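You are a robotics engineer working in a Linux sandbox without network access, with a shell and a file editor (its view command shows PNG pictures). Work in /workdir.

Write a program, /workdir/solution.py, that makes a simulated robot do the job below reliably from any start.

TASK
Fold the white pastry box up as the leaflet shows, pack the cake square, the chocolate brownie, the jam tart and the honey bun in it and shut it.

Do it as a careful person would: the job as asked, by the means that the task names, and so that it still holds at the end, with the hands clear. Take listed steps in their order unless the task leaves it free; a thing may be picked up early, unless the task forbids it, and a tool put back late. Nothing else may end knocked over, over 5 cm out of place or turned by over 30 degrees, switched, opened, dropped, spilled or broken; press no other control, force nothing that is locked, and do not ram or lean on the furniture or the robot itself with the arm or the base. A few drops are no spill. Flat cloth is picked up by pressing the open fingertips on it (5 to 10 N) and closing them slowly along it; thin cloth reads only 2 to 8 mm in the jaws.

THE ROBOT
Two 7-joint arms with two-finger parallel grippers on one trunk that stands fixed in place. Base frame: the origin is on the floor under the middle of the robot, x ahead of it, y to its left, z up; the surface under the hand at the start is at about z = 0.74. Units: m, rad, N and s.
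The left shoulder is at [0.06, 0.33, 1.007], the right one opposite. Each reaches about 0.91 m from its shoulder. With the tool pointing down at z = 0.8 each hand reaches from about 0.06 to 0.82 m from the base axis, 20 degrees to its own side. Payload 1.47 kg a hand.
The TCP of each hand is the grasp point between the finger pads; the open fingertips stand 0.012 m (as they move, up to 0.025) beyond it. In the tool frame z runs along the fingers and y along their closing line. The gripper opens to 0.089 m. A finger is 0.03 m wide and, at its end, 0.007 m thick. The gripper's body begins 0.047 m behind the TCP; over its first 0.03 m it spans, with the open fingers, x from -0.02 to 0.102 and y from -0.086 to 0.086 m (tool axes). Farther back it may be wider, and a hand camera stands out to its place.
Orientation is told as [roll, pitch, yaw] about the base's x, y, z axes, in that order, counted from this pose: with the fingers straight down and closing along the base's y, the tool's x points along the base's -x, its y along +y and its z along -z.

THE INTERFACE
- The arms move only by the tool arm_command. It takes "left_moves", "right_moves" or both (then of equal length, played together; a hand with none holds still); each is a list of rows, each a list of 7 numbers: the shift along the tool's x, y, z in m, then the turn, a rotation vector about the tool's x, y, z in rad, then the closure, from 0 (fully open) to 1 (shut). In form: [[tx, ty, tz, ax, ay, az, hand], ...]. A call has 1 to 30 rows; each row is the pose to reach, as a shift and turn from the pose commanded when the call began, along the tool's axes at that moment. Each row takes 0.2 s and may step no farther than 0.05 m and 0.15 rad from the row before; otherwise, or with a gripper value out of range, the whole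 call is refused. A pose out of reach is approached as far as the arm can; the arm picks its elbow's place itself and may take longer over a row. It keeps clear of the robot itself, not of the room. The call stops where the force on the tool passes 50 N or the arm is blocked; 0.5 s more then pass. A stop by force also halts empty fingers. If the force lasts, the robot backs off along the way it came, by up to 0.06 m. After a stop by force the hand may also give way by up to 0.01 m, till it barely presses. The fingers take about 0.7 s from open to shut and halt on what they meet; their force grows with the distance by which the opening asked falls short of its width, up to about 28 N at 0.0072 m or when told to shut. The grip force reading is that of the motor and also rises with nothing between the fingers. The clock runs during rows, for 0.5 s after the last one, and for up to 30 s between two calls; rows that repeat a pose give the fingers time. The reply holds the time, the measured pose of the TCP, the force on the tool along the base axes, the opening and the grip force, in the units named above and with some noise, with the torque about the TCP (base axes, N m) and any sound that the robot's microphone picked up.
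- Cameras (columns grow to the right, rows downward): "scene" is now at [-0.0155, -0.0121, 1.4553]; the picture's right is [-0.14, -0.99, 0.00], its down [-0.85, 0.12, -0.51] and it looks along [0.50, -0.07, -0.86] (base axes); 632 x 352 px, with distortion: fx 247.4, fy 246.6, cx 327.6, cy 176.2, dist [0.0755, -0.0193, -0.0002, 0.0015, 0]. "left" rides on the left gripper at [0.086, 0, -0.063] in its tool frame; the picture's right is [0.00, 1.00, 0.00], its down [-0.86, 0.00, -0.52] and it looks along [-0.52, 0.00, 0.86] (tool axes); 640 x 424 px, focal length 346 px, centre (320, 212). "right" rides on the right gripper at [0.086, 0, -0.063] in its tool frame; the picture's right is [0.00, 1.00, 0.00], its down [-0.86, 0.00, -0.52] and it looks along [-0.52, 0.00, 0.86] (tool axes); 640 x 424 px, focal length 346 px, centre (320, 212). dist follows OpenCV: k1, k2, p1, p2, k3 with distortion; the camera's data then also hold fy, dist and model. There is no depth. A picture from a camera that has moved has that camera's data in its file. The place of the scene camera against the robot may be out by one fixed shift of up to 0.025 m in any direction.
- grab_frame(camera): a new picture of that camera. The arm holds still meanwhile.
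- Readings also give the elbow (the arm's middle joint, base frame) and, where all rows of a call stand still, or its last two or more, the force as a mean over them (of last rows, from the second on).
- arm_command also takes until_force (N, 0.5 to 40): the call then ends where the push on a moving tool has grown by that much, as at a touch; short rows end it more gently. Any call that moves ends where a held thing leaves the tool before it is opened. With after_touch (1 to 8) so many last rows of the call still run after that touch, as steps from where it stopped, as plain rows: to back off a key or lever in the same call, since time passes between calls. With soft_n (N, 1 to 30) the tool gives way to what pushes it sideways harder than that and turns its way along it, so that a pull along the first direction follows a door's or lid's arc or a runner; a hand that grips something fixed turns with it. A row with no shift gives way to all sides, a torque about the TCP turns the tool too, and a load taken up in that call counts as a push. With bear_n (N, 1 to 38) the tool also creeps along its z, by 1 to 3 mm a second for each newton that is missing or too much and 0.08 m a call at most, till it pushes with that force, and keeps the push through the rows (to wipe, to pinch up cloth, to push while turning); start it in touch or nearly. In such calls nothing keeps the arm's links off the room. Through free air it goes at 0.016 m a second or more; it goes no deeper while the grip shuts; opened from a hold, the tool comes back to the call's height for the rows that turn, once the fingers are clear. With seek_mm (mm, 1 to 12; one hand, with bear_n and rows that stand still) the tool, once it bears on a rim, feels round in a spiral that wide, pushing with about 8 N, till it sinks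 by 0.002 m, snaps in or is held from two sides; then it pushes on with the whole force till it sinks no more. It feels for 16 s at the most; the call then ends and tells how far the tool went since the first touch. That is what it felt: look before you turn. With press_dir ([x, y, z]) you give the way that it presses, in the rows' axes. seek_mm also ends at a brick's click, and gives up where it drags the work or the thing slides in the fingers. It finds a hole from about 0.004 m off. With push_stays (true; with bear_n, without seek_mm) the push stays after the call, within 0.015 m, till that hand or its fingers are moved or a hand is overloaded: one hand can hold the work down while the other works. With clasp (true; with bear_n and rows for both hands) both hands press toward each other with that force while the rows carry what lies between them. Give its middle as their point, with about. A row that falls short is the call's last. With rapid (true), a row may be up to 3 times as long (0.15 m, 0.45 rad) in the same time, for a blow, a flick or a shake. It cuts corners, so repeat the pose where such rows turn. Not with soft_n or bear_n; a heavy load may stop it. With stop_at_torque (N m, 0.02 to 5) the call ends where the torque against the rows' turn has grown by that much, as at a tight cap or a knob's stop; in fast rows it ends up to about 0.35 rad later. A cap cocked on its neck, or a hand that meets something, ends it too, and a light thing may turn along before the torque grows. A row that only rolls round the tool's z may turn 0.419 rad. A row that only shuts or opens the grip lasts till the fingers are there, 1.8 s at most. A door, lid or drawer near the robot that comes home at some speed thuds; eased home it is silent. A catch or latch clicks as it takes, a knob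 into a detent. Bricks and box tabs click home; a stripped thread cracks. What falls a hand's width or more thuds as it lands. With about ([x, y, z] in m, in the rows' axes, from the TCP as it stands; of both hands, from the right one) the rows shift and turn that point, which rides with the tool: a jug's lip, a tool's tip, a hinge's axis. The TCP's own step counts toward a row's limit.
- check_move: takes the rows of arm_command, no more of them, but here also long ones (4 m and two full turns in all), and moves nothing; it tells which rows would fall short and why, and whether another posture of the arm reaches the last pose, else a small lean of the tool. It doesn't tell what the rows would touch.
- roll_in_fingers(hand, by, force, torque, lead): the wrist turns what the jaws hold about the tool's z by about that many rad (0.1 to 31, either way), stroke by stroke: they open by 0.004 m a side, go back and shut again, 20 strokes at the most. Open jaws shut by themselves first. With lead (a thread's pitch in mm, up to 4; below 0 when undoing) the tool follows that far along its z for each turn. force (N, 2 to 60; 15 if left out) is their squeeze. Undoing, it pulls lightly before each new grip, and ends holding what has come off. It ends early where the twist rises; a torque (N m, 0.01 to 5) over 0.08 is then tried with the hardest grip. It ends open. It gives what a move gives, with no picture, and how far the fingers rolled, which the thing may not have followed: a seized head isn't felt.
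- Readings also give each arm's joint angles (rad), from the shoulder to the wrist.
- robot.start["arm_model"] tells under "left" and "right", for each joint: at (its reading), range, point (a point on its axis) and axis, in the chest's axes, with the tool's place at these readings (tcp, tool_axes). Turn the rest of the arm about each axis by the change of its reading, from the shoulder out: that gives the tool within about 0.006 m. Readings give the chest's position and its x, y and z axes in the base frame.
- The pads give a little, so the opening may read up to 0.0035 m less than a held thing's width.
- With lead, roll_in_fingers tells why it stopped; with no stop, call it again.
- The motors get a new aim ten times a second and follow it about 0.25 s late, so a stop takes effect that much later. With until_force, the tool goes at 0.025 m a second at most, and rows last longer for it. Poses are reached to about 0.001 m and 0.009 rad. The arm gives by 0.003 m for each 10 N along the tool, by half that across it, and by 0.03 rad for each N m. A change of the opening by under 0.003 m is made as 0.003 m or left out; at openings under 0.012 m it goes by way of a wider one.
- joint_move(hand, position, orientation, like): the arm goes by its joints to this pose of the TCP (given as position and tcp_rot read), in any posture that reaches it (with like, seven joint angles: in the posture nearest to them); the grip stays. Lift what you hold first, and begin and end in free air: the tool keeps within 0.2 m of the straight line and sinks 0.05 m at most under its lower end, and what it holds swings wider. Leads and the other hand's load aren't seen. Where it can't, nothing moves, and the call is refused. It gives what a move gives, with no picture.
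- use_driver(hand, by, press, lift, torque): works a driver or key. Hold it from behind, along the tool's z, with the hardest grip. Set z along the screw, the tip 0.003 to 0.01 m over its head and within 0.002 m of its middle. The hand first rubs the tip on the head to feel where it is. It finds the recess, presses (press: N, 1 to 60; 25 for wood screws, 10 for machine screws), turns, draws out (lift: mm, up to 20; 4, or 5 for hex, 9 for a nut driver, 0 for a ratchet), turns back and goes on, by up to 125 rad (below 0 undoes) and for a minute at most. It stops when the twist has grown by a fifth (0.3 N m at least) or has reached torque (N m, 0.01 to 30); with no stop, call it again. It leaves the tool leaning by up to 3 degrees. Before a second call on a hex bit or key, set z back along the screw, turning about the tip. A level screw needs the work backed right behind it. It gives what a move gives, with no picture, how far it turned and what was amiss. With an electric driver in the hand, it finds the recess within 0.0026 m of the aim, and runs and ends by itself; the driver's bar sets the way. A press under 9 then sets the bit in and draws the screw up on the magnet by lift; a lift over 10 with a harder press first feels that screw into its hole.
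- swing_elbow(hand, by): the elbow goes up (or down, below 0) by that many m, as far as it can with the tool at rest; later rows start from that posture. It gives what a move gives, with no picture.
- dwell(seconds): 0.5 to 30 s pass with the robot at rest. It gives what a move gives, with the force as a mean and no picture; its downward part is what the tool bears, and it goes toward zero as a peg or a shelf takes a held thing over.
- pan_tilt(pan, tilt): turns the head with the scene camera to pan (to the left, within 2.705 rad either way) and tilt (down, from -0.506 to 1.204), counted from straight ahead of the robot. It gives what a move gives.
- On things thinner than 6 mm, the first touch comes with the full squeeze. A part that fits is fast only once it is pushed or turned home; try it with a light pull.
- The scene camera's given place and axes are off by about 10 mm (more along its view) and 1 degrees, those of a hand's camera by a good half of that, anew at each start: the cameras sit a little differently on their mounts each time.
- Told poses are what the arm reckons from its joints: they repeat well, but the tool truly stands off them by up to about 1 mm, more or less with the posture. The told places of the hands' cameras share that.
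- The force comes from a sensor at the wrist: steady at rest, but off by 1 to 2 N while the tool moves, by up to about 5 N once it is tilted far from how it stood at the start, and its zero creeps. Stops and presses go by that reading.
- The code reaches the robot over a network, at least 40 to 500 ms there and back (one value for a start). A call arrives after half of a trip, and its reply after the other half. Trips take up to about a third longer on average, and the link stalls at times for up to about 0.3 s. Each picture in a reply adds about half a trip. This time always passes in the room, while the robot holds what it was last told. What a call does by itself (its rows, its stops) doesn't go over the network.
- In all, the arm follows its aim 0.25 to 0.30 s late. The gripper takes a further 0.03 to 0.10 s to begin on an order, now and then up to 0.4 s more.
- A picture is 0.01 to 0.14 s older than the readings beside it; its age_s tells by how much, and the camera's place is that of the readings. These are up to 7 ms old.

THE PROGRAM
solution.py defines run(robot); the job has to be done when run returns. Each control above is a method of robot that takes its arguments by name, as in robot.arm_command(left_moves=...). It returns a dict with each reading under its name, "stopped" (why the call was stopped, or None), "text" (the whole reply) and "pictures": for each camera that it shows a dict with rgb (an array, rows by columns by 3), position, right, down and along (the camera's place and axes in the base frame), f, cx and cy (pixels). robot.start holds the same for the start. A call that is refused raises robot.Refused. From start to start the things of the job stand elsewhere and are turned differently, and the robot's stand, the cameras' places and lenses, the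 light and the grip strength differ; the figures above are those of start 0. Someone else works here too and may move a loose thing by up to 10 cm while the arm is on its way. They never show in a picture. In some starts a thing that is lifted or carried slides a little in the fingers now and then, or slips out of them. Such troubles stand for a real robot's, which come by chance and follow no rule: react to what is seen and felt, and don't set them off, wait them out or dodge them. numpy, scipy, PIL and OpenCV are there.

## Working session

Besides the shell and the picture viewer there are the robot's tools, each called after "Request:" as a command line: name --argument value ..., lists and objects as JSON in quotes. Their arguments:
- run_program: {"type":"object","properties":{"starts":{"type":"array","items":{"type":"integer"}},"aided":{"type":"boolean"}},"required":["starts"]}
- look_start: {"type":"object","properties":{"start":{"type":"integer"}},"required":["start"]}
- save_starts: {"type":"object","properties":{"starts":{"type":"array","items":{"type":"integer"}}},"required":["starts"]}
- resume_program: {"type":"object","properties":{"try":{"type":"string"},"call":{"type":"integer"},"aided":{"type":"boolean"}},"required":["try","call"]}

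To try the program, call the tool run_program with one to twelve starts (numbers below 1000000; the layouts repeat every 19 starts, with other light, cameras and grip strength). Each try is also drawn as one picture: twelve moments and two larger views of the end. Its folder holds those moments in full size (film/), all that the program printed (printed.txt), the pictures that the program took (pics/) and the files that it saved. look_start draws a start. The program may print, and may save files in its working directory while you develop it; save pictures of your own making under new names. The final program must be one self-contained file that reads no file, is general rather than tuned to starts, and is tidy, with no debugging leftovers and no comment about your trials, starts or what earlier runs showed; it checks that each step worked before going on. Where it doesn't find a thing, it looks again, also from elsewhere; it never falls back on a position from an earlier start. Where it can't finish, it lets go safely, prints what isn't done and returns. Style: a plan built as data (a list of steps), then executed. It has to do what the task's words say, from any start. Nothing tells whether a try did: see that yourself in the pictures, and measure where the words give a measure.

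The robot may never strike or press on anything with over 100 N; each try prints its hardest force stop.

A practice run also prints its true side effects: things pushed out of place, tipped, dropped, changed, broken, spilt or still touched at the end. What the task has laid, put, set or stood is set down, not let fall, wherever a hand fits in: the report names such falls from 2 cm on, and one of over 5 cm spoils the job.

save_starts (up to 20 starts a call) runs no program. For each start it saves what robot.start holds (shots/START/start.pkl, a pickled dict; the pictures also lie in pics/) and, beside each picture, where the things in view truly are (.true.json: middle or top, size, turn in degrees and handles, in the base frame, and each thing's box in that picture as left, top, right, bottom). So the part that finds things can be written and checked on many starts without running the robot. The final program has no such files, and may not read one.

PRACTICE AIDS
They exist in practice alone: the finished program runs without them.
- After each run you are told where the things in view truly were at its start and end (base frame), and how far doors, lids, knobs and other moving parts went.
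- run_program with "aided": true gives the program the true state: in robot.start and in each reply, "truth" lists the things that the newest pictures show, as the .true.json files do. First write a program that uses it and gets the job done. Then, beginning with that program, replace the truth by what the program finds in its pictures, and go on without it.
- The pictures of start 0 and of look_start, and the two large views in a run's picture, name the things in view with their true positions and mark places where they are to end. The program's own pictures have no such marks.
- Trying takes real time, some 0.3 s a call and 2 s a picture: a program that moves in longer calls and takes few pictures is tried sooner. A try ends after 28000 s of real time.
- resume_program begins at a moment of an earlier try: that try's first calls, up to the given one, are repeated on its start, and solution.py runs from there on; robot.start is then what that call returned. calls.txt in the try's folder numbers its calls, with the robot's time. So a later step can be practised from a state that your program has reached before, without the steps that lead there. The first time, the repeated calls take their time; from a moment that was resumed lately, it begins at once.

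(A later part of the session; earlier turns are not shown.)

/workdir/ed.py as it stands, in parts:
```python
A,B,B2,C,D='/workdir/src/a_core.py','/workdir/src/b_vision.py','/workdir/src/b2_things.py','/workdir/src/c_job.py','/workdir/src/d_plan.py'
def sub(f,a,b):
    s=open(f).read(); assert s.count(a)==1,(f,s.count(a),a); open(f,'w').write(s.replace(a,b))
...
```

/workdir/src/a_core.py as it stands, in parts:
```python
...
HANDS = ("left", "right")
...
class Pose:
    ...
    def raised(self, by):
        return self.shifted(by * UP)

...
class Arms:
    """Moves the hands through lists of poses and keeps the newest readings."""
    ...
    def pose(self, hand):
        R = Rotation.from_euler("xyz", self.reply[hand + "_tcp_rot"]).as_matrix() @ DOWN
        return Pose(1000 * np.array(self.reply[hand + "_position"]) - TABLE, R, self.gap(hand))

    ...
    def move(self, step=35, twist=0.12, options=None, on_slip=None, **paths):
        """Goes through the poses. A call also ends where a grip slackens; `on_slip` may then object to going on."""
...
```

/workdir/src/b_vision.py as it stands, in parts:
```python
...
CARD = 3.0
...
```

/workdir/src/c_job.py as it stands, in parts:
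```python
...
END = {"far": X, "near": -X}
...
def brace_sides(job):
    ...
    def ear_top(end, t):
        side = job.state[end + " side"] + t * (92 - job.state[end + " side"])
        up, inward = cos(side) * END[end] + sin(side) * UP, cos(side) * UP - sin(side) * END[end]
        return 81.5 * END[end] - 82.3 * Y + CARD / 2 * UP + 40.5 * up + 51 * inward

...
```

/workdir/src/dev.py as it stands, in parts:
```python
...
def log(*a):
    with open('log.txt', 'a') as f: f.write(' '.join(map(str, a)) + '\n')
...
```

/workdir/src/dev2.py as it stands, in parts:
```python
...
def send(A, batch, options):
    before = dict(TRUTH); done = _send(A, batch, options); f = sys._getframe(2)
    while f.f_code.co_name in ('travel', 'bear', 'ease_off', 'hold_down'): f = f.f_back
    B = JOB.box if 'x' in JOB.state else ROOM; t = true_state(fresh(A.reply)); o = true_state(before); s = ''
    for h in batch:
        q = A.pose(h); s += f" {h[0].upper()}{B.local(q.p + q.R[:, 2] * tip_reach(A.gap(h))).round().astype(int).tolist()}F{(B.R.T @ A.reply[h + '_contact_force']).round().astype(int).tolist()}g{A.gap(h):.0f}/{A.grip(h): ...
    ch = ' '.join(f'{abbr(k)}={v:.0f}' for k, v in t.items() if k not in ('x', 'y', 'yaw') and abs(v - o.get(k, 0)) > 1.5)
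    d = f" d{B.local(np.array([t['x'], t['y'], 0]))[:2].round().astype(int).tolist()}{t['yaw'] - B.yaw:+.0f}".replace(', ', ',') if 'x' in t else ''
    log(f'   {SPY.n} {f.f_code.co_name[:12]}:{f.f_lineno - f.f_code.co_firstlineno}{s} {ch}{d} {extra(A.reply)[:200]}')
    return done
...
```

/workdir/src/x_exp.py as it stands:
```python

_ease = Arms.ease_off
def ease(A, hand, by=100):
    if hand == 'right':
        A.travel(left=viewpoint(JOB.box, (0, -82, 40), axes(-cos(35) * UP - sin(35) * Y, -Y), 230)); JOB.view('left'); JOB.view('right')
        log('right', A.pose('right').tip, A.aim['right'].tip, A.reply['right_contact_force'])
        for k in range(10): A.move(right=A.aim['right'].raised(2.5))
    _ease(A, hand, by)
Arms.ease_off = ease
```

```bash
cd /workdir && cat src/b_vision.py src/b2_things.py
```

```text
# ----------------------------------------------------------------------- the blank's panels

CARD = 3.0
Panel = namedtuple("Panel", "name parent pivot axis outline")


def blank_panels():
    """The flat blank. Each panel turns about `axis` through `pivot`; above 0 it folds inward."""
    def both(half):
        return half + [(-x, y) for x, y in half[::-1]]

    def band(name, parent, half):
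        y = half[0][1]
        return Panel(name, parent, (0, y), np.sign(y) * X, both(half))

    panels = [Panel("base", None, (0, 0), X, both([(81.5, -86.5), (81.5, 86.6)])),
              band("front wall", "base", [(83, 86.6), (83, 135.8)]),
              band("wall top", "front wall", [(79.3, 135.8), (79.3, 142.4)]),
              band("inner wall", "wall top", [(79.3, 142.4), (76.3, 188.5)]),
              band("back wall", "base", [(82, -86.5), (82, -135.7)]),
              band("lid", "back wall", [(76.7, -135.7), (76.7, -298.5)]),
              band("flap", "lid", [(73.5, -298.5), (61.5, -340.5)])]
    for end, s in (("far", 1), ("near", -1)):
        def mirrored(points):
            return [(s * x, y) for x, y in points]

        side = end + " side"
        panels += [
            Panel(side, "base", (s * 81.5, 0), -s * Y, mirrored([(81.5, -83.2), (131, -83.2), (131, 83.2), (81.5, 83.2)])),
            Panel(end + " front ear", side, (0, 83.2), X,
                  mirrored([(84.5, 83.2), (129.5, 83.2), (129.5, 123), (119.5, 141.7), (84.5, 141.7)])),
            Panel(end + " back ear", side, (0, -83.2), -X,
                  mirrored([(84.5, -83.2), (129.5, -83.2), (129.5, -123), (119.5, -141.7), (84.5, -141.7)])),
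            Panel(end + " wing", "lid", (s * 76.7, 0), -s * Y,
                  mirrored([(76.7, -142), (87, -146), (99, -156), (111, -173), (118, -188), (118, -278), (76.7, -293.5)]))]
    return panels


PANELS = blank_panels()
NUMBER = {panel.name: i for i, panel in enumerate(PANELS)}


def panel_sides(panel):
    """Yields the two ends and the outward normal of each side of a panel."""
    corners = np.array([(*corner, CARD / 2) for corner in panel.outline])
    for a, b in zip(corners, np.roll(corners, -1, axis=0)):
        normal = unit(np.cross(b - a, UP))
        yield a, b, normal * np.sign(normal @ (a - corners.mean(axis=0)))


def rim_samples(spacing=5.0):
    """Points along all panels' rims: their panel, place, outward normal, and whether the rim is cut."""
    samples = []
    for i, panel in enumerate(PANELS):
        hinges = [other for other in PANELS[1:] if panel.name in (other.name, other.parent)]
        for a, b, normal in panel_sides(panel):
            cut = not any(abs(h.axis @ normal) < 0.01 and abs((a[:2] - h.pivot) @ normal[:2]) < 0.5 for h in hinges)
            count = int(np.linalg.norm(b - a) / spacing)
            samples += [(i, a + (b - a) * (k + 0.5) / count, normal, cut) for k in range(count)]
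    return [np.array(column) for column in zip(*samples)]


RIM_PANEL, RIM_POINT, RIM_OUT, RIM_CUT = rim_samples()
PANEL_BOUNDS = [np.array([(*normal, normal @ a) for a, _, normal in panel_sides(panel)]) for panel in PANELS]


def place_panels(state):
    """The rotations and shifts that take the flat panels to their places in the room."""
    R, t = np.empty((len(PANELS), 3, 3)), np.empty((len(PANELS), 3))
    R[0], t[0] = turn(UP, state["yaw"]), (state["x"], state["y"], 0)
    for i, panel in enumerate(PANELS[1:], 1):
        k, fold, pivot = NUMBER[panel.parent], turn(panel.axis, state[panel.name]), np.array([*panel.pivot, CARD / 2])
        R[i], t[i] = R[k] @ fold, t[k] + R[k] @ (pivot - fold @ pivot)
    return R, t


# ---------------------------------------------------------------------------------- pictures

MOUNT = ("tip", "pan", "roll", "right", "down", "along")


def hand_parts(pose):
    """Convex point sets that cover a hand: its two fingers, its body and its wrist."""
    half, tip = pose.gap / 2, tip_reach(pose.gap)
    finger = [(half, tip), (half + 7, tip), (half + 26, tip - 43), (0.8 * half + 52, -60), (10, -60), (half, tip - 45)]
    parts = [[(x, s * y, z) for x in (-17, 17) for y, z in finger] for s in (-1, 1)]
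    parts.append([(x, y, z) for x in (-40, 110) for y in (-55, 55) for z in (-50, -150)])
    parts.append([(x, y, z) for x in (-55, 55) for y in (-55, 55) for z in (-150, -300)])
    return [pose.p + np.array(part) @ pose.R.T for part in parts]


class View:
    """A picture and its camera. `state` holds the corrections of the hand cameras' mounts."""

    def __init__(self, name, picture, hands):
        self.name, self.rgb, self.hands = name, picture["rgb"], hands
        self.told_place = 1000 * np.array(picture["position"]) - TABLE
        self.told_axes = np.array([picture["right"], picture["down"], picture["along"]], float)
        self.focal = np.array([picture["f"], picture.get("fy", picture["f"])])
        self.centre = np.array([picture["cx"], picture["cy"]]) - 0.5
        self.dist = np.array(picture.get("dist", np.zeros(5)), float)
        self.size = np.array(self.rgb.shape[1::-1])
        self.pale = np.log(self.rgb[:, :, 2].astype(np.float32) + 20)
        red, green, blue = np.moveaxis(np.log(self.rgb.astype(np.float32) + 10), 2, 0)
        self.tones = np.dstack([(red + green + blue) / 3, red - green, green - blue])
        self.slopes, self.free = {}, None

    def camera(self, state):
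        fix = np.array([state.get((self.name, part), 0.0) for part in MOUNT])
        return self.told_place + fix[3:] @ self.told_axes, turn(fix[:3], 1) @ self.told_axes

    def project(self, points, state):
        place, R = self.camera(state)
        c = (points - place) @ R.T
        p = c[..., :2] / np.maximum(c[..., 2:], 1)
        if self.dist.any():
            r2 = np.minimum((p * p).sum(axis=-1, keepdims=True), 2.5)
            p = p * (1 + r2 * (self.dist[0] + r2 * self.dist[1]))
        return p * self.focal + self.centre

    def rays(self, pixels, state):
        p = (pixels - self.centre) / self.focal
        if self.dist.any():
            p = cv2.undistortPoints(p.reshape(-1, 1, 2), np.eye(3), self.dist).reshape(p.shape)
        return unit(np.concatenate([p, np.ones_like(p[..., :1])], axis=-1) @ self.camera(state)[1])

    def on_level(self, pixels, z, state):
        place, rays = self.camera(state)[0], self.rays(np.asarray(pixels, float), state)
        return place + rays * ((z - place[2]) / rays[..., 2:])

    def shows(self, points, state):
        """Which points lie in the picture and are not hidden by a hand."""
        if self.free is None:
            place, R = self.camera(state)
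            hidden = np.pad(np.zeros(self.size[::-1] - 2, np.uint8), 1, constant_values=1)
            for part in (part for pose in self.hands for part in hand_parts(pose)):
                if ((part - place) @ R[2]).min() > 20:
                    cv2.fillConvexPoly(hidden, cv2.convexHull(self.project(part, state).astype(np.int32)), 1)
            self.free = cv2.dilate(hidden, np.ones((9, 9))) == 0
        pixels = np.clip(self.project(points, state), 0, self.size - 1).astype(int)
        return self.free[pixels[..., 1], pixels[..., 0]]

    def fall(self, pixels, normals, blur):
        """How steeply the picture darkens along the normals, scaled to the height of the step."""
        if blur not in self.slopes:
            smooth = cv2.GaussianBlur(self.pale, (0, 0), blur)
            self.slopes[blur] = np.dstack(np.gradient(smooth)[::-1]) * -2.5 * np.hypot(blur, 1.0)
        grid = pixels.reshape(-1, pixels.shape[-2], 2).astype(np.float32)
        slope = np.concatenate([cv2.remap(self.slopes[blur], grid[i:i + 30000], None, cv2.INTER_LINEAR)
                                for i in range(0, len(grid), 30000)])
        return (slope.reshape(pixels.shape) * normals).sum(axis=-1)


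# ------------------------------------------------------------------- fitting the box's model

Rims = namedtuple("Rims", "index flat pixel normal")


def panels_hit(view, pixels, state, R, t):
    """The panel that each pixel shows, or -1."""
    place, rays = view.camera(state)[0], view.rays(pixels, state)
    nearest, hit = np.full(len(pixels), np.inf), np.full(len(pixels), -1)
    for i, bounds in enumerate(PANEL_BOUNDS):
        eye, way = (place - t[i]) @ R[i], rays @ R[i]
        depth = ((CARD if eye[2] > CARD / 2 else 0) - eye[2]) / (way[:, 2] + 1e-12)
        inside = ((eye + depth[:, None] * way) @ bounds[:, :3].T <= bounds[:, 3]).all(axis=1)
        first = inside & (depth > 0) & (depth < nearest)
        nearest[first], hit[first] = depth[first], i
    return hit


def in_room(index, flat, R, t):
    return np.einsum("nij,nj->ni", R[RIM_PANEL[index]], flat) + t[RIM_PANEL[index]]


def visible_rims(view, state, index=None):
    """The rim points at which the picture should step from a white face to something darker."""
    index = np.arange(len(RIM_PANEL)) if index is None else index
    R, t = place_panels(state)
    flat, out, panel = RIM_POINT[index], RIM_OUT[index], RIM_PANEL[index]
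    facing = np.sign(((view.camera(state)[0] - in_room(index, flat, R, t)) * R[panel, :, 2]).sum(axis=1))
    half = facing[:, None] * CARD / 2 * UP
    front, along, beyond, back = (view.project(in_room(index, flat + shift, R, t), state)
                                  for shift in (half, half + np.cross(UP, out), half + out, -half))
    normal = unit((along - front)[:, ::-1] * (1, -1) + 1e-9)
    normal *= np.sign(((beyond - front) * normal).sum(axis=1))[:, None]
    band = ((back - front) * normal).sum(axis=1) * RIM_CUT[index]
    inside, near, far = panels_hit(view, np.concatenate([front + k * normal for k in (-1.5, 2.5, 5)]),
                                   state, R, t).reshape(3, -1)
    clear = view.shows(in_room(index, flat + half, R, t), state)
    keep = clear & (inside == panel) & ((band > 1.2) | (near < 0) & (far < 0))
    return Rims(index[keep], (flat + half)[keep], front[keep], normal[keep])


def evidence(view, pixels, normals, blur):
    """Above 0 where an edge of the card lies at a pixel, below 0 where none does."""
    return np.clip(view.fall(pixels, normals, blur) / 0.45, -0.3, 1) - 0.35


def search_place(view, state, spread, yaw_spread, pitch):
    """The state with the best place on a grid round the given one."""
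    rims = visible_rims(view, state)
    keep = np.linspace(0, len(rims.index) - 1, min(len(rims.index), 160)).astype(int)
    centre = np.array([state["x"], state["y"], 0])
    points = in_room(rims.index[keep], rims.flat[keep], *place_panels(state)) - centre
    shifts = np.array([(x, y, 0) for x in np.arange(-spread[0], spread[0] + 1, pitch)
                       for y in np.arange(-spread[1], spread[1] + 1, pitch)])
    ways = np.cross(view.rays(rims.pixel[keep], state), view.rays(rims.pixel[keep] + rims.normal[keep, ::-1] * (1, -1), state))
    blur = round(max(1.0, 0.6 * pitch * view.focal[0] / np.linalg.norm(view.camera(state)[0] - centre)), 1)
    best = (-np.inf, state)
    for yaw in np.arange(-yaw_spread, yaw_spread + 0.1, pitch / 3):
        R = turn(UP, yaw)
        placed = points @ R.T + centre
        normals = unit(view.project(placed + unit(ways) @ R.T, state) - view.project(placed, state))
        normals *= np.sign((normals * rims.normal[keep]).sum(axis=1))[:, None]
        scores = evidence(view, view.project(placed + shifts[:, None], state), normals, blur).sum(axis=1)
        x, y, _ = centre + shifts[scores.argmax()]
        best = max(best, (scores.max(), {**state, "x": x, "y": y, "yaw": state["yaw"] + yaw}), key=lambda b: b[0])
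    return best[1]


def search_fold(views, state, name, angles):
    """The state with the one of these angles at which a fold fits best; in doubt it stays as it is."""
    moved = {name}
    for panel in PANELS:
        if panel.parent in moved:
            moved.add(panel.name)
    index = np.flatnonzero(np.isin(RIM_PANEL, [NUMBER[m] for m in moved]))

    def score(angle):
        rims = [visible_rims(view, {**state, name: angle}, index) for view in views]
        seen = sum(evidence(v, r.pixel, r.normal, 2.0).sum() for v, r in zip(views, rims) if len(r.index))
        return seen - min(abs(angle - state[name]), 20) / 5

    return {**state, name: max(angles, key=score)}


def find_edges(view, rims, reach):
    """For each rim point the distance, along its normal, to the likeliest edge; nan where there is none."""
    if not len(rims.index):
        return np.zeros(0)
    offsets = np.arange(-reach - 1, reach + 1.1, 0.5)
    fall = view.fall(rims.pixel[:, None] + offsets[:, None] * rims.normal[:, None], rims.normal[:, None], 0.7)
    before, mid, after = fall[:, :-2], fall[:, 1:-1], fall[:, 2:]
    merit = np.where((mid >= before) & (mid > after) & (mid > 0.14),
                     np.minimum(mid, 0.6) * np.exp(-0.5 * (offsets[1:-1] / reach) ** 2), 0)
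    at = np.arange(len(merit)), merit.argmax(axis=1)
    fine = 0.25 * (after[at] - before[at]) / np.maximum(2 * mid[at] - before[at] - after[at], 1e-6)
    return np.where(merit[at] > 0, offsets[1:-1][at[1]] + fine, np.nan)


def refine(views, state, leeway, reaches=(10, 7, 5, 3, 3)):
    """Fits the values named in `leeway` to the pictures' edges; leeway tells how far each may be off."""
    names, scale = list(leeway), np.array(list(leeway.values()), float)
    first = np.array([state.get(name, 0.0) for name in names])
    change = np.zeros(len(names))

    def changed(by):
        return {**state, **dict(zip(names, first + by * scale))}

    for reach in reaches:
        matches = []
        for view in views:
            rims = visible_rims(view, changed(change))
            offset = find_edges(view, rims, reach)
            matches.append((view, Rims(*(column[np.isfinite(offset)] for column in rims)), offset[np.isfinite(offset)]))

        def misses(by):
            now = changed(by)
            R, t = place_panels(now)
            return np.concatenate([((view.project(in_room(r.index, r.flat, R, t), now) - r.pixel) * r.normal).sum(axis=1) - offset
                                   for view, r, offset in matches])

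        miss = misses(change)
        slope = np.column_stack([(misses(change + 0.01 * e) - miss) / 0.01 for e in np.eye(len(names))])
        step = np.zeros(len(names))
        for softness in np.geomspace(reach, max(0.6, reach / 5), 5):
            weight = 0.3 / (1 + ((miss + slope @ step) / softness) ** 2) ** 2
            step = -np.linalg.solve(slope.T @ (weight[:, None] * slope) + np.eye(len(names)),
                                    slope.T @ (weight * miss) + change)
        change = change + step
    return changed(change)


def support(views, state, names=None):
    """How many rim points of these panels the pictures confirm, and how many they should show."""
    index = None if names is None else np.flatnonzero(np.isin(RIM_PANEL, [NUMBER[name] for name in names]))
    offsets = np.concatenate([find_edges(view, visible_rims(view, state, index), 3) for view in views])
    return int((np.abs(offsets) < 1.5).sum()), len(offsets)


# ------------------------------------------------------------- table, leaflet and pastries

def level_grid(xs, ys, z):
    return np.stack([*np.meshgrid(xs, ys, indexing="ij"), np.full((len(xs), len(ys)), float(z))], axis=-1)


def colours_at(view, grid, state):
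    """Log brightness, red over green and green over blue at a grid of points; nan where unseen."""
    colours = cv2.remap(view.tones, view.project(grid, state).astype(np.float32), None, cv2.INTER_LINEAR)
    colours[~view.shows(grid, state)] = np.nan
    return colours


def find_wood_edge(views, state, xs, ys, wood_beyond):
    """The straight edge across x at which the table's wood begins or ends, and the share of it that is seen."""
    best = (0, None)
    for yaw in np.arange(-12, 12.1, 0.5):
        frame = Frame(0, ys.mean(), yaw)
        grid = frame.at(level_grid(xs, ys - ys.mean(), 0))
        warmth = np.array([colours_at(view, grid, state)[..., 1:].sum(axis=-1) for view in views])
        step = np.nan_to_num(warmth[:, 4:] - warmth[:, :-4]) * (1 if wood_beyond else -1)
        score = np.tanh(step / 0.2).mean(axis=(0, 2))
        top = np.flatnonzero((score > 0.8 * score.max()) & (np.abs(np.arange(len(score)) - score.argmax()) < 5))
        if score.max() > best[0]:
            best = (score.max(), Frame(*frame.at((np.average(xs[2:-2][top], weights=score[top]), 0, 0))[:2], yaw))
    return best[1], best[0]


def turned_shape(profile):
    return np.array([(r * cos(a), r * sin(a), z) for r, z in profile for a in range(0, 360, 10)])


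# grips: the openings that hold it without a dent, one for each of its widths;
# period: the turn that leaves its shape as it was, 0 if it is round;
# tones: the least and the greatest brightness, red over green and green over blue, against the table's wood;
# sharpness: the share of its outline that stands out against the wood.
Pastry = namedtuple("Pastry", "name grips period tones corners sharpness")
BROWNIE = Pastry("chocolate brownie", (44, 38), 180, [(-0.8, -0.2, -0.35), (-0.08, 0.0, -0.04)], block(46.5, 40.5, 21.5), 0.52)
BUN = Pastry("honey bun", (47,), 0, [(0.0, 0.09, 0.15), (0.6, 0.35, 0.8)], turned_shape([(23, 2), (25.5, 8), (22, 16), (14, 22)]), 0.85)
TART = Pastry("jam tart", (45.5,), 0, [(-0.7, 0.3, -0.8), (0.5, 1.4, -0.1)], turned_shape([(21, 0), (24.6, 21)]), 0.85)
CAKE = Pastry("cake square", (41.5,), 90, [(0.15, -0.15, 0.08), (0.9, 0.04, 0.5)], block(44.5, 44.5, 24), 0.85)
PASTRIES = (BROWNIE, BUN, TART, CAKE)


def wood_tone(view, state):
    tones = colours_at(view, level_grid(np.arange(200, 700, 5), np.arange(-500, 450, 5), 0), state)
    tones = tones[np.isfinite(tones[..., 0])]
    return np.median(tones[np.abs(tones[:, 1] - np.percentile(tones[:, 1], 85) + 0.04) < 0.08], axis=0)


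def find_pastry(view, state, pastry, xs, ys, z=0):
    """The place of a pastry that stands at height z within this grid, or None."""
    tones = colours_at(view, level_grid(xs, ys, z + 19), state) - wood_tone(view, state)
    smooth = uniform_filter(np.nan_to_num(tones), (3, 3, 1))
    amiss = (smooth - np.clip(smooth, *pastry.tones)) / (0.08, 0.03, 0.04)
    alike = np.exp(-0.5 * (amiss ** 2).sum(axis=-1))
    pitch = xs[1] - xs[0]
    sharp = np.nan_to_num(np.tanh((np.linalg.norm(np.gradient(tones, pitch, axis=(0, 1)), axis=(0, 3)) / 0.06) ** 2))
    radius = np.hypot(*np.meshgrid(*[np.arange(-44, 45, pitch)] * 2))

    def mean(image, inner, outer):
        ring = (radius >= inner) & (radius < outer)
        return cv2.filter2D(image, -1, ring / ring.sum(), borderType=cv2.BORDER_CONSTANT)

    core = mean(alike, 0, 17)
    match = core * (1 - 0.8 * mean(alike, 33, 44)) * mean(sharp, 0, 30)
    match = cv2.GaussianBlur(match, (0, 0), 3 / pitch)
    peaks = np.argwhere((match == cv2.dilate(match, np.ones((9, 9)))) & (core > 0.4) & (match > 0.02))
    for i, j in sorted(peaks, key=lambda peak: -match[tuple(peak)])[:4]:
        place, share = fit_pastry(view, state, pastry, Frame(xs[i], ys[j], 0), z)
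        if share > pastry.sharpness:
            return place
    return None


def fit_pastry(view, state, pastry, place, z=0, in_sight=0.95):
    """Lays the pastry's outline on the picture's edges; gives its place and the share of outline found."""
    slopes = np.stack(np.gradient(cv2.GaussianBlur(view.tones, (0, 0), 1.0) * np.float32((1, 3, 3)), axis=(0, 1))[::-1], axis=-1)

    def best_near(frame, spread, pitch):
        corners = frame.at(pastry.corners) + z * UP
        pixels = view.project(corners, state)
        hull = cv2.convexHull(pixels.astype(np.float32), returnPoints=False).ravel()
        sides = [(a, b, int(np.linalg.norm(pixels[a] - pixels[b]) / 4) + 1) for a, b in zip(hull, np.roll(hull, -1))]
        points = np.array([corners[a] + (corners[b] - corners[a]) * (k + 0.5) / n for a, b, n in sides for k in range(n)])
        normals = np.array([unit((pixels[b] - pixels[a])[::-1] * (1, -1)) for a, b, n in sides for _ in range(n)])
        seen = view.shows(points, state)
        steps = np.arange(-spread, spread + 0.01, pitch)
        shifts = level_grid(steps, steps, 0).reshape(-1, 3)
        at = view.project(points + shifts[:, None], state).astype(np.float32)
        slope = sum(cv2.remap(slopes[..., k], at, None, cv2.INTER_LINEAR) * normals[:, k:k + 1] for k in (0, 1))
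        slope = uniform_filter1d(slope, max(3, len(points) // 12), axis=1, mode="wrap")
        score = (np.tanh(np.linalg.norm(slope, axis=-1) / 0.08) * seen).sum(axis=1) / max(seen.sum(), in_sight * len(seen))
        return score.max(), Frame(*(frame.origin + shifts[score.argmax()])[:2], frame.yaw)

    def best(frames, spread, pitch):
        return max((best_near(frame, spread, pitch) for frame in frames), key=lambda found: found[0])

    _, place = best([Frame(place.x, place.y, yaw) for yaw in range(0, max(pastry.period, 1), 4)], 12, 1.2)
    share, place = best([Frame(place.x, place.y, place.yaw + by) for by in (range(-3, 4) if pastry.period else [0])], 1.5, 0.3)
    return place, share
```

```bash
cd /workdir && cat vt.py t8.py t9.py t11.py ed.py; ls; ls runs | tail -12
```

```text
# offline vision helpers
import sys,json,glob,pickle,time,os
exec(open('/workdir/src/a_core.py').read()); exec(open('/workdir/src/b_vision.py').read()); exec(open('/workdir/src/b2_things.py').read())
np.set_printoptions(precision=1,suppress=True,linewidth=200)
FLAT={p.name:0.0 for p in PANELS[1:]}
def start(s):
    st=pickle.load(open(f'/workdir/shots/{s}/start.pkl','rb'))
    T={x['name']:x for f in glob.glob(f'/workdir/shots/{s}/pics/*.true.json') for x in json.load(open(f))['things']}
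    return st,T
def true_pose(T):
    b=T['white pastry box']; return dict(x=b['centre'][0]*1000,y=b['centre'][1]*1000,yaw=b['yaw']%360-180)
def draw(view,state,sc=1,gamma=0.8):
    im=(255*(view.rgb[:,:,::-1]/255.)**gamma).astype(np.uint8); im=cv2.resize(im,None,fx=sc,fy=sc,interpolation=cv2.INTER_CUBIC)
    r=visible_rims(view,state); off=find_edges(view,r,3)
    for p,o in zip(r.pixel,off):
        q=((p+0.5)*sc-0.5)*16
        cv2.circle(im,(int(q[0]),int(q[1])),18,(0,220,0) if abs(o)<1.5 else (0,0,255),-1,cv2.LINE_AA,4)
    return im
def sheet(ims,cols,f='/workdir/v/a.png'):
    h=max(i.shape[0] for i in ims); w=max(i.shape[1] for i in ims)
    ims=[cv2.copyMakeBorder(i,0,h-i.shape[0],0,w-i.shape[1],0) for i in ims]
    while len(ims)%cols: ims.append(ims[0]*0)
    cv2.imwrite(f,np.vstack([np.hstack(ims[i:i+cols]) for i in range(0,len(ims),cols)]))
exec(open('/workdir/src/dev.py').read())
def views_of(run):
    out=[]
    with open(glob.glob(f'/workdir/runs/{run}')[0]+'/views.pkl','rb') as f:
        while True:
            try: d=pickle.load(f)
            except EOFError: break
            d['pic']['rgb']=cv2.imdecode(d['pic']['rgb'],1)
            class R: start=d['reply']
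            
            if 'left_tcp_rot' in d['reply']: A=Arms(R); H=[A.pose(h) for h in HANDS]
            else:
                p=d['pic']; z=unit(0.855*p['along']-0.5185*p['down']); Rt=np.column_stack([np.cross(p['right'],z),p['right'],z]); H=[Pose(1000*p['position']-TABLE-Rt@[86,0,-63],Rt,88 if d['tag'][:3] in('cal','zon') else 76)]
            d['view']=View(d['cam'],d['pic'],H); d['true']=true_state(d['all']); d['fresh']=true_state(d['truth']); out.append(d)
    return out

def calib(D):
    V=[d['view'] for d in D if d['tag'].startswith('cal')]; t=D[0]['true']
    st=dict(FLAT,**{k:t[k] for k in('x','y','yaw')})
    lee=dict(x=10,y=10,yaw=3); lee.update({(h,k):(0.7 if i<3 else 5) for h in HANDS for i,k in enumerate(MOUNT)})
    return V,refine(V,st,lee,(16,12,8,5,3,3,2))
# t8.py RUN step... : the last two views of these steps, with the state that the next step began with
from vt import *
ims=[]
for a in sys.argv[1:]:
    run,step=a.split(':'); D=views_of(run); J=[]
    with open(glob.glob(f'runs/{run}')[0]+'/jobs.pkl','rb') as f:
        while True:
            try: J.append(pickle.load(f))
            except EOFError: break
    V=[d for d in D if d['tag']==step][-2:]
    st=dict([j for j in J if j[1]==int(step)+1][0][2]['state']); print(a,fmt(st))
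    for d in V: ims.append(draw(d['view'],st))
sheet(ims,2)
from vt import *
D=views_of(sys.argv[1]); sheet([cv2.resize(d['view'].rgb[:,:,::-1],None,fx=0.6,fy=0.6,interpolation=cv2.INTER_AREA) for d in D],3)
# t11.py RUN... : refit the last views of each step offline
from vt import *
exec(open('src/c_job.py').read()); exec(open('src/d_plan.py').read())
for a in sys.argv[1:]:
    run,*steps=a.split(':'); D=views_of(run); J={}
    with open(glob.glob(f'runs/{run}')[0]+'/jobs.pkl','rb') as f:
        while True:
            try: j=pickle.load(f); J[j[1]]=j[2]['state']
            except EOFError: break
    for i,step in enumerate(PLAN):
        V=[d for d in D if d['tag']==str(i)]
        if not step.folds or not V or steps and str(i) not in steps: continue
        job=Job.__new__(Job); job.state=dict(J[i]); exp={n:u for n,(u,_) in step.folds.items() if u}
        if i in(10,13,19) and i+1 in J: job.state.update({k:J[i+1][k] for k in('x','y','yaw')})
        if i==11 and i+1 in J: job.state.update({'wall top':89,'inner wall':90})
        for k in range(0,len(V)-1,2):
            job.state.update(exp); t0=time.time(); ok=job.fit([d['view'] for d in V[k:k+2]],exp); t={**V[k]['true'],**V[k+1]['true']}
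            err={k:job.state[k]-v for k,v in t.items() if k in job.state}
            print(run,i,ok,f'{time.time()-t0:.1f}s',' '.join(f'{abbr(n)}={job.state[n]:.0f}' for n in exp),'| err',' '.join(f'{abbr(k)}={v:.0f}' for k,v in err.items() if abs(v)>(2.5 if k in('x','y') else 1.2 if k=='yaw' else 6)))
A,B,B2,C,D='/workdir/src/a_core.py','/workdir/src/b_vision.py','/workdir/src/b2_things.py','/workdir/src/c_job.py','/workdir/src/d_plan.py'
def sub(f,a,b):
    s=open(f).read(); assert s.count(a)==1,(f,s.count(a),a); open(f,'w').write(s.replace(a,b))
def cut(f,a,b,new):
    s=open(f).read(); i=s.index(a); j=s.index(b,i) if b else len(s); open(f,'w').write(s[:i]+new+s[j:])
__pycache__
dev.py
ed.py
f2.py
f3.py
f4.py
geom.py
lay.py
lg
lib.py
main.py
mk
mont
old
pics
rect.py
runs
shots
sim.py
solution.py
src
start0
t1.py
t10.py
t11.py
t2.py
t3.py
t4.py
t5.py
t6.py
t7.py
t8.py
t9.py
v
vt.py
055_start7
056_start7
057_start7
058_start16
058_start17
058_start6
058_start7
059_start0
059_start12
059_start6
059_start7
060_start0
```

```bash
cd /workdir && for r in 059_start0 059_start7 059_start12 059_start6 058_start16; do echo "#### $r"; W=150 ./lg $r 11 | grep -E 'brace|be=|true|click|ease|:3[5-9]' ; done
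```

```text
#### 059_start0
   122 brace_sides:11 R[-1,-82,106]F[0,0,0]g89/0  d[0,-1]-0 
   123 brace_sides:12 R[1,-82,42]F[0,0,5]g59/0 fs=90 ns=92 d[0,-1]-0 
   124 brace_sides:13 R[2,-82,36]F[1,0,7]g60/1.5 fs=92 d[0,-1]-0 
   126 roll_inner_w:20 L[1,67,28]F[-1,-1,5]g35/1.1 nbe=86 wt=98 iw=34 d[1,-4]-0 
   130 roll_inner_w:32 L[1,77,21]F[0,-5,6]g12/28 ffe=90 nfe=90 fbe=89 nbe=85 wt=67 iw=109 d[-1,-5]-0 
   133 roll_inner_w:32 L[0,82,11]F[-1,-2,1]g10/28 fbe=85 nbe=81 d[-2,-1]-1 
   134 roll_inner_w:32 L[1,82,15]F[-3,4,8]g12/28  d[-1,-2]-1 heard: click, click
   135 roll_inner_w:32 L[1,80,16]F[-3,3,7]g11/28 fbe=84 d[-2,-3]-1 
   136 roll_inner_w:35 L[0,81,61]F[0,0,0]g0/23 fbe=82 nbe=80 d[-2,-2]-1 
   137 roll_inner_w:37 L[0,80,51]F[-8,7,24]g0/22 wt=91 iw=88 d[-2,-2]-1 
   138 roll_inner_w:38 L[1,81,119]F[0,0,0]g0/22  d[-2,-2]-1 
   139 roll_inner_w:39 R[1,-82,117]F[0,0,0]g57/0 fbe=75 nbe=71 d[0,5]-3 
  true ns=89 ffe=90 nfe=90 fbe=75 nbe=71 fw=89 wt=91 iw=88 x=347 y=-176 yaw=-7 | err fbe=9.0 nbe=12.5
#### 059_start7
   124 brace_sides:11 R[-2,-82,106]F[0,0,0]g89/0  d[-1,-1]-0 
   125 brace_sides:12 R[1,-82,41]F[0,0,5]g57/0.6 fs=92 ns=92 d[0,-1]-0 
   126 brace_sides:13 R[2,-81,39]F[0,0,11]g58/2.1  d[0,-1]-0 
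   130 roll_inner_w:32 L[2,77,21]F[1,-2,5]g14/28 fbe=91 wt=73 iw=98 d[0,-4]-0 
   132 roll_inner_w:32 L[0,79,21]F[-1,-5,5]g13/28 fbe=89 nbe=90 d[-1,-3]-0 
   133 roll_inner_w:32 L[0,81,20]F[-4,2,10]g10/28 wt=80 iw=100 d[-1,-2]-0 heard: click, click
   135 roll_inner_w:32 L[0,84,12]F[-2,-1,1]g10/28 fbe=86 nbe=87 d[-2,0]-0 
   136 roll_inner_w:32 L[2,83,17]F[-3,4,8]g12/28 fbe=88 tilt=2 d[-1,-1]-1 
   138 roll_inner_w:35 L[1,83,62]F[-1,0,0]g0/23  d[-2,-1]-1 
   139 roll_inner_w:37 L[1,81,51]F[-10,7,25]g0/22 wt=90 iw=89 d[-2,-1]-1 
   140 roll_inner_w:38 L[-1,83,117]F[-1,0,0]g0/23  d[-2,-1]-1 
   141 roll_inner_w:39 R[0,-82,118]F[0,0,0]g57/0  d[-5,-1]-1 
  true fs=92 ns=91 ffe=90 nfe=90 fbe=87 fw=89 wt=90 iw=89 bw=3 x=379 y=-215 yaw=-7 | err nfe=12.5
#### 059_start12
   163 brace_sides:11 R[-1,-82,105]F[0,0,0]g88/0  d[1,-1]+0 
   164 brace_sides:12 R[2,-81,42]F[0,0,5]g58/0.4 fs=92 ns=90 d[1,-1]+0 
   165 brace_sides:13 R[3,-81,38]F[0,0,10]g59/2.4  d[1,-1]+0 
   175 roll_inner_w:32 L[0,82,12]F[-1,-3,1]g10/28 fbe=89 nbe=92 d[-1,-1]-1 
   176 roll_inner_w:32 L[0,83,14]F[-3,4,7]g12/28  d[0,-1]-1 heard: click, click
   178 roll_inner_w:35 L[1,82,60]F[0,0,-1]g0/21  d[0,-1]-1 
   179 roll_inner_w:37 L[1,81,51]F[-8,6,25]g0/22 wt=91 iw=88 d[0,-1]-1 
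   180 roll_inner_w:38 L[1,82,119]F[0,0,-1]g0/21  d[0,-1]-1 
   181 roll_inner_w:39 R[0,-82,86]F[0,0,0]g58/0  d[-2,-1]-1 stopped in row 3 (right hand): the held thing left the tool; 
   182 roll_inner_w:39 R[3,-81,137]F[0,0,0]g58/0  d[-2,-1]-1 
  true fs=92 ns=91 ffe=90 nfe=90 fbe=88 nbe=90 fw=89 wt=91 iw=88 x=380 y=-56 yaw=-1 | err nfe=15.0
#### 059_start6
   150 brace_sides:11 R[-1,-82,105]F[0,0,0]g89/0  d[0,0]-0 stops so far: 3, the hardest at 51 N
   151 brace_sides:12 R[2,-80,41]F[1,0,6]g58/1.0 fs=92 ns=92 nbe=94 d[0,0]-0 stops so far: 3, the hardest at 51 N
   152 brace_sides:13 R[2,-80,39]F[0,0,10]g59/2.5  d[0,0]-0 stops so far: 3, the hardest at 51 N
   162 roll_inner_w:32 L[0,80,13]F[-1,-3,3]g10/28 fbe=91 nbe=93 d[0,-3]-0 stops so far: 3, the hardest at 51 N
   164 roll_inner_w:32 L[1,83,14]F[-2,5,7]g12/27 wt=80 iw=101 d[0,-2]-1 heard: click, click | stops so far: 3, the hardest at 51 N
   165 roll_inner_w:35 L[0,82,61]F[0,0,0]g0/23  d[0,-2]-1 stops so far: 3, the hardest at 51 N
   166 roll_inner_w:37 L[0,80,51]F[-7,6,25]g0/22 wt=90 iw=89 d[0,-2]-1 stops so far: 3, the hardest at 51 N
   167 roll_inner_w:38 L[-1,82,119]F[0,0,-1]g0/23  d[0,-2]-1 stops so far: 3, the hardest at 51 N
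   168 roll_inner_w:39 R[-1,-82,96]F[0,1,0]g58/0 nbe=89 d[-2,-2]-1 stops so far: 3, the hardest at 51 N | stopped in row 3 (right hand): the held thin
   169 roll_inner_w:39 R[2,-81,139]F[0,1,0]g58/0  d[-2,-2]-1 stops so far: 3, the hardest at 51 N
  true fs=92 ns=91 ffe=90 nfe=90 fbe=88 nbe=89 fw=89 wt=90 iw=89 bw=3 x=336 y=-51 yaw=-1 | err nfe=14.2
#### 058_start16
   133 brace_sides:11 R[-2,-82,105]F[0,0,0]g89/0  d[0,0]-1 
   134 brace_sides:12 R[2,-81,41]F[0,0,4]g58/0 fs=92 ns=90 d[0,0]-1 
   135 brace_sides:13 R[3,-81,39]F[0,0,10]g60/1.9 ns=92 d[0,0]-1 
   144 roll_inner_w:32 L[0,84,12]F[-1,0,3]g10/28 fbe=88 nbe=91 fw=90 wt=70 iw=110 d[0,1]-1 
   145 roll_inner_w:32 L[2,82,15]F[-3,4,7]g12/27 fbe=91 nbe=94 wt=76 iw=104 d[0,-2]-2 
   146 roll_inner_w:32 L[2,83,15]F[-3,5,7]g12/28 wt=80 iw=101 d[0,-1]-2 heard: click, click
   147 roll_inner_w:35 L[2,82,61]F[0,1,0]g0/23 tilt=0 d[0,-1]-2 
   148 roll_inner_w:37 L[2,80,51]F[-9,8,26]g0/22 wt=90 iw=89 d[0,-1]-2 
   149 roll_inner_w:38 L[2,82,116]F[0,1,0]g0/23  d[0,-1]-2 
   150 roll_inner_w:39 R[1,-82,95]F[0,0,0]g58/0  d[-3,-1]-2 stopped in row 3 (right hand): the held thing left the tool; 
   151 roll_inner_w:39 R[3,-82,139]F[0,0,0]g58/0  d[-3,-1]-2 
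  true ns=91 ffe=90 nfe=90 fbe=89 nbe=92 fw=89 wt=91 iw=89 x=361 y=-215 yaw=-13 | err nfe=13.5
```

```bash
cd /workdir && python3 - <<'E'
from ed import *
sub('/workdir/src/dev2.py',"    for h in batch:\n        q = A.pose(h)","    for h in (HANDS if globals().get('BOTH') else batch):\n        q = A.pose(h)")
sub(C,"return 81.5 * END[end] - 82.3 * Y + CARD","return 81.5 * END[end] - 89 * Y + CARD")
open('src/x_exp.py','w').write('''
BOTH = True
_ease = Arms.ease_off
def ease(A, hand, by=100):
    if hand == 'right':
        log('right', A.pose('right').tip, A.aim['right'].tip, A.reply['right_contact_force'])
        for k in range(6): A.move(right=A.aim['right'].raised(3))
    _ease(A, hand, by)
Arms.ease_off = ease
''')
E
./mk dev from=059_start0:11 to=11 cheat=0 exp=x_exp.py
```

```text
resume 059_start0 call 119
```

Request:
resume_program --try "059_start0" --call 119 --aided true

```text
start 0: the program ran to its end; ended at 287 s after 30 calls; force stops 0; side effects: none; picture: runs/061_start0/film.png
truly, at the start (base frame, m): white pastry box middle [0.388, -0.248, 0.741], turned 172.0 degrees; cake square middle [0.487, -0.026, 0.752], turned -127.0 degrees; white pastry box inside top [0.388, -0.25, 0.743], turned 172.0 degrees; chocolate brownie middle [0.445, 0.156, 0.751], turned -36.0 degrees; jam tart middle [0.338, 0.175, 0.75], turned 152.0 degrees; honey bun middle [0.318, 0.013, 0.752], turned -119.0 degrees; white pastry box front wall middle [0.404, -0.138, 0.741], turned to -0.0 degrees (shut 90.0, open 0.0); white pastry box left side middle [0.493, -0.263, 0.741], turned to 0.0 degrees (shut 90.0, open 0.0); white pastry box wall top middle [0.407, -0.11, 0.741], turned to -0.0 degrees (shut 90.0, open 0.0); white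 pastry box right side middle [0.283, -0.234, 0.741], turned to -0.0 degrees (shut 90.0, open 0.0); white pastry box left front ear middle [0.509, -0.151, 0.741], turned to -0.0 degrees (shut 90.0, open 0.0); white pastry box back wall middle [0.373, -0.358, 0.741], turned to -0.0 degrees (shut 90.0, open 0.0); white pastry box inner wall middle [0.411, -0.083, 0.741], turned to 0.0 degrees (shut 90.0, open 0.0); white pastry box right front ear middle [0.299, -0.122, 0.741], turned to -0.0 degrees (shut 90.0, open 0.0); t-shirt leaflet middle [0.739, 0.25, 0.873], turned -90.0 degrees; white pastry box left back ear middle [0.478, -0.372, 0.741], turned to 0.0 degrees (shut 90.0, open 0.0)
truly, at the end (base frame, m): white pastry box middle [0.347, -0.181, 0.741], turned 176.0 degrees; cake square middle [0.487, -0.026, 0.752], turned -127.0 degrees; white pastry box inside top [0.347, -0.183, 0.743], turned 176.0 degrees; chocolate brownie middle [0.445, 0.156, 0.751], turned -36.0 degrees; jam tart middle [0.338, 0.175, 0.75], turned 152.0 degrees; honey bun middle [0.318, 0.013, 0.752], turned -119.0 degrees; white pastry box wall top middle [0.353, -0.098, 0.791], turned to 90.5 degrees (shut 90.0, open 0.0); white pastry box front wall middle [0.353, -0.095, 0.766], turned to 89.4 degrees (shut 90.0, open 0.0); white pastry box inner wall middle [0.353, -0.102, 0.766], turned to 88.7 degrees (shut 90.0, open 0.0); white pastry box left back ear middle [0.395, -0.268, 0.766], turned to 89.6 degrees (shut 90.0, open 0.0); white pastry box right back ear middle [0.287, -0.261, 0.766], turned to 89.2 degrees (shut 90.0, open 0.0); white pastry box back wall middle [0.339, -0.292, 0.742], turned to 2.2 degrees (shut 90.0, open 0.0); white pastry box lid middle [0.332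, -0.398, 0.745], turned to -1.2 degrees (shut 90.0, open 0.0); white pastry box right side middle [0.265, -0.175, 0.766], turned to 89.2 degrees (shut 90.0, open 0.0); white pastry box left side middle [0.429, -0.187, 0.766], turned to 89.2 degrees (shut 90.0, open 0.0); white pastry box left lid wing middle [0.427, -0.408, 0.745], turned to 1.3 degrees (shut 90.0, open 0.0)
truly, parts that move: white pastry box front wall turns from 90 (shut) to 0 (open) degrees: -0 at the start, -0 to 90.6 on the way, 89.4 at the end; white pastry box left side turns from 90 (shut) to 0 (open) degrees: 0 at the start, 0 to 92 on the way, 89.2 at the end; white pastry box wall top turns from 90 (shut) to 0 (open) degrees: -0 at the start, -0 to 98.3 on the way, 90.5 at the end; white pastry box right side turns from 90 (shut) to 0 (open) degrees: -0 at the start, -0 to 92 on the way, 89.2 at the end; white pastry box left front ear turns from 90 (shut) to 0 (open) degrees: -0 at the start, -0 to 91 on the way, 89.6 at the end; white pastry box back wall turns from 90 (shut) to 0 (open) degrees: -0 at the start, -0 to 2.6 on the way, 2.2 at the end; white pastry box inner wall turns from 90 (shut) to 0 (open) degrees: 0 at the start, 0 to 110.8 on the way, 88.7 at the end; white pastry box right front ear turns from 90 (shut) to 0 (open) degrees: -0 at the start, -0 to 91 on the way, 89.6 at the end
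```

```bash
cd /workdir && W=170 ./lg 061_start0 11
```

```text
== 11 roll the inner wall over the ears after call 119 t=232.9
   120 roll_inner_w:16 L[1,113,136]F[0,0,0]g74/0 R[19,-151,195]F[1,-1,1]g89/0 fs=77 d[0,-1]-0 
   121 roll_inner_w:17 L[0,98,55]F[1,0,0]g74/0 R[19,-151,195]F[1,-1,1]g89/0  d[0,-1]-0 
   122 brace_sides:11 L[0,98,56]F[0,0,0]g74/0 R[-1,-89,105]F[0,0,0]g89/0  d[0,-1]-0 
   123 brace_sides:12 L[0,98,56]F[0,0,0]g74/0 R[1,-89,42]F[0,0,4]g59/0 fs=91 ns=92 d[1,-1]-0 
   124 brace_sides:13 L[0,98,56]F[0,0,0]g74/0 R[3,-88,38]F[0,0,9]g59/2.2  d[1,-1]-0 
   125 roll_inner_w:19 L[0,67,77]F[1,1,0]g74/0.8 R[3,-88,32]F[0,0,13]g60/2.5 fw=90 d[1,-1]-0 
   126 roll_inner_w:20 L[1,67,29]F[0,-2,2]g36/1.0 R[4,-87,29]F[0,0,11]g61/2.5 fbe=94 nbe=94 wt=98 iw=29 d[1,-3]-0 stopped in row 14 (left hand): the held thing left the t
   127 roll_inner_w:20 L[1,69,26]F[0,-2,4]g36/1.5 R[4,-88,28]F[0,0,11]g61/2.8 iw=35 d[1,-3]-0 
   128 roll_inner_w:22 L[1,75,19]F[0,-1,5]g21/28 R[4,-88,23]F[2,0,8]g61/1.3 wt=95 iw=64 d[1,-3]-0 
   129 roll_inner_w:32 L[1,77,19]F[0,-3,7]g15/28 R[2,-88,22]F[1,0,6]g60/0 wt=73 iw=98 d[1,-4]-0 
   130 roll_inner_w:32 L[2,79,19]F[-2,2,7]g11/27 R[2,-88,22]F[1,0,6]g60/0 wt=69 iw=111 d[2,-5]-0 
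   131 roll_inner_w:32 L[1,79,19]F[0,-5,6]g12/27 R[2,-88,21]F[1,0,6]g60/0 fbe=93 nbe=92 wt=68 iw=108 d[1,-3]-0 
   132 roll_inner_w:32 L[1,82,18]F[-1,2,11]g10/28 R[2,-88,21]F[1,0,5]g60/0 nbe=90 wt=77 iw=103 d[1,-1]-0 
   133 roll_inner_w:32 L[1,77,13]F[0,0,0]g26/0 R[2,-88,21]F[1,0,6]g60/0 iw=101 d[1,-1]-0 
   134 roll_inner_w:32 L[0,83,11]F[-2,-2,3]g9/28 R[2,-89,21]F[1,0,5]g60/0  d[1,-1]-0 
   135 roll_inner_w:32 L[1,83,13]F[-2,3,8]g12/27 R[2,-89,21]F[2,0,4]g60/0  d[2,-1]-1 heard: click, click
   136 roll_inner_w:32 L[1,83,14]F[-1,4,8]g12/28 R[2,-89,21]F[1,0,5]g60/0  d[2,-1]-1 
   137 roll_inner_w:35 L[1,83,60]F[0,0,0]g0/22 R[2,-88,21]F[1,0,5]g60/0  d[2,-1]-1 
   138 roll_inner_w:37 L[0,81,51]F[-8,7,24]g0/22 R[1,-88,21]F[1,0,5]g60/0 wt=90 iw=89 d[2,-1]-1 
   139 ease:4 L[0,84,118]F[0,-1,0]g0/22 R[1,-88,21]F[0,0,5]g60/0  d[2,-1]-1 
right [ 342.  -269.4   21.1] [ 343.2 -269.2   37.4] [0.4, -0.4, 5.0]
   140 ease:3 L[0,83,118]F[0,0,0]g0/22 R[1,-88,23]F[0,0,3]g60/0  d[2,-1]-1 
   141 ease:3 L[0,83,118]F[0,0,0]g0/22 R[1,-88,25]F[1,0,2]g59/0 fs=89 d[2,-1]-1 
   142 ease:3 L[0,83,118]F[0,0,0]g0/22 R[0,-89,27]F[0,0,0]g59/0  d[0,0]-0 
   143 ease:3 L[0,83,118]F[0,0,0]g0/22 R[1,-88,31]F[0,0,3]g59/0  d[0,0]-0 
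   144 ease:3 L[0,83,118]F[0,0,0]g0/21 R[0,-89,34]F[0,0,2]g58/0  d[0,0]-0 
   145 ease:3 L[0,83,118]F[0,0,0]g0/22 R[0,-89,37]F[0,0,2]g58/0  d[0,0]-0 
   146 ease:4 L[0,83,118]F[0,0,0]g0/22 R[0,-89,136]F[0,0,0]g57/0  d[0,0]-0 
   147 look_down:4 L[-6,82,194]F[0,0,0]g89/0 R[22,-152,195]F[1,-1,1]g89/0  d[0,0]-0 
  true ns=89 ffe=90 nfe=90 fbe=90 nbe=89 fw=89 wt=90 iw=89 x=347 y=-181 yaw=-4 | err nbe=-5.2
== end 149 fs=89 ns=89 ffe=90 nfe=90 fbe=90 nbe=89 fw=89 wt=90 iw=89 x=347 y=-181 yaw=-4
```

```bash
cd /workdir && grep -B2 -A2 -E 'force' runs/059_start6/log.txt | grep -v '^--' | sed -E 's/stops so far.*//' | cut -c1-230 | head -50; grep -l 'hardest' runs/0[3-5]*/log.txt
```

```text
   77 fold_front_e:2 R[0,-56,100]F[0,0,0]g0/23  d[1,-1]-0 
   78 fold_front_e:2 R[0,-56,6]F[0,0,0]g0/22  d[1,-1]-0 
   79 fold_front_e:2 R[1,-55,3]F[0,0,4]g6/0.7  d[1,-1]-0 
  !! the arm was stopped: stopped in row 2 (right hand): the force on the tool passed its limit at 50 N (the readings are from after the stop); the commanded pose is now the measured one
   80 let_go:7 L[100,175,195]F[0,0,0]g0/22  d[1,-1]-0 
   81 let_go:7 R[0,-55,149]F[-1,0,0]g28/0  d[-3,-1]-0 
   98 fold_front_e:2 R[-1,-56,99]F[0,0,0]g0/23  d[0,0]-0 
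   99 fold_front_e:2 R[-1,-55,6]F[0,1,0]g0/23  d[0,0]-0 
   100 fold_front_e:2 R[0,-55,3]F[-1,0,5]g6/0  d[2,0]-0 
  !! the arm was stopped: stopped in row 3 (right hand): the force on the tool passed its limit at 51 N (the readings are from after the stop); the commanded pose is now the measured one
   101 let_go:7 L[-99,175,192]F[0,0,0]g0/21  d[1,0]-0 
   102 let_go:7 R[-1,-55,149]F[0,0,0]g28/0  d[1,0]-0 
   107 fold_front_e:2 R[0,-55,100]F[0,0,0]g0/22  d[0,0]-0 
   108 fold_front_e:2 R[0,-55,5]F[0,0,0]g0/22  d[0,0]-0 
   109 fold_front_e:2 R[0,-54,3]F[-1,-1,5]g6/0  d[1,0]-0 
  !! the arm was stopped: stopped in row 3 (right hand): the force on the tool passed its limit at 50 N (the readings are from after the stop); the commanded pose is now the measured one
   110 let_go:7 L[-99,175,193]F[0,0,-1]g0/22  d[1,0]-0 
   111 let_go:7 R[-1,-54,150]F[0,0,0]g28/0  d[2,0]-0 
runs/031_start17/log.txt
runs/032_start17/log.txt
runs/037_start17/log.txt
runs/055_start6/log.txt
runs/058_start6/log.txt
runs/059_start6/log.txt
```

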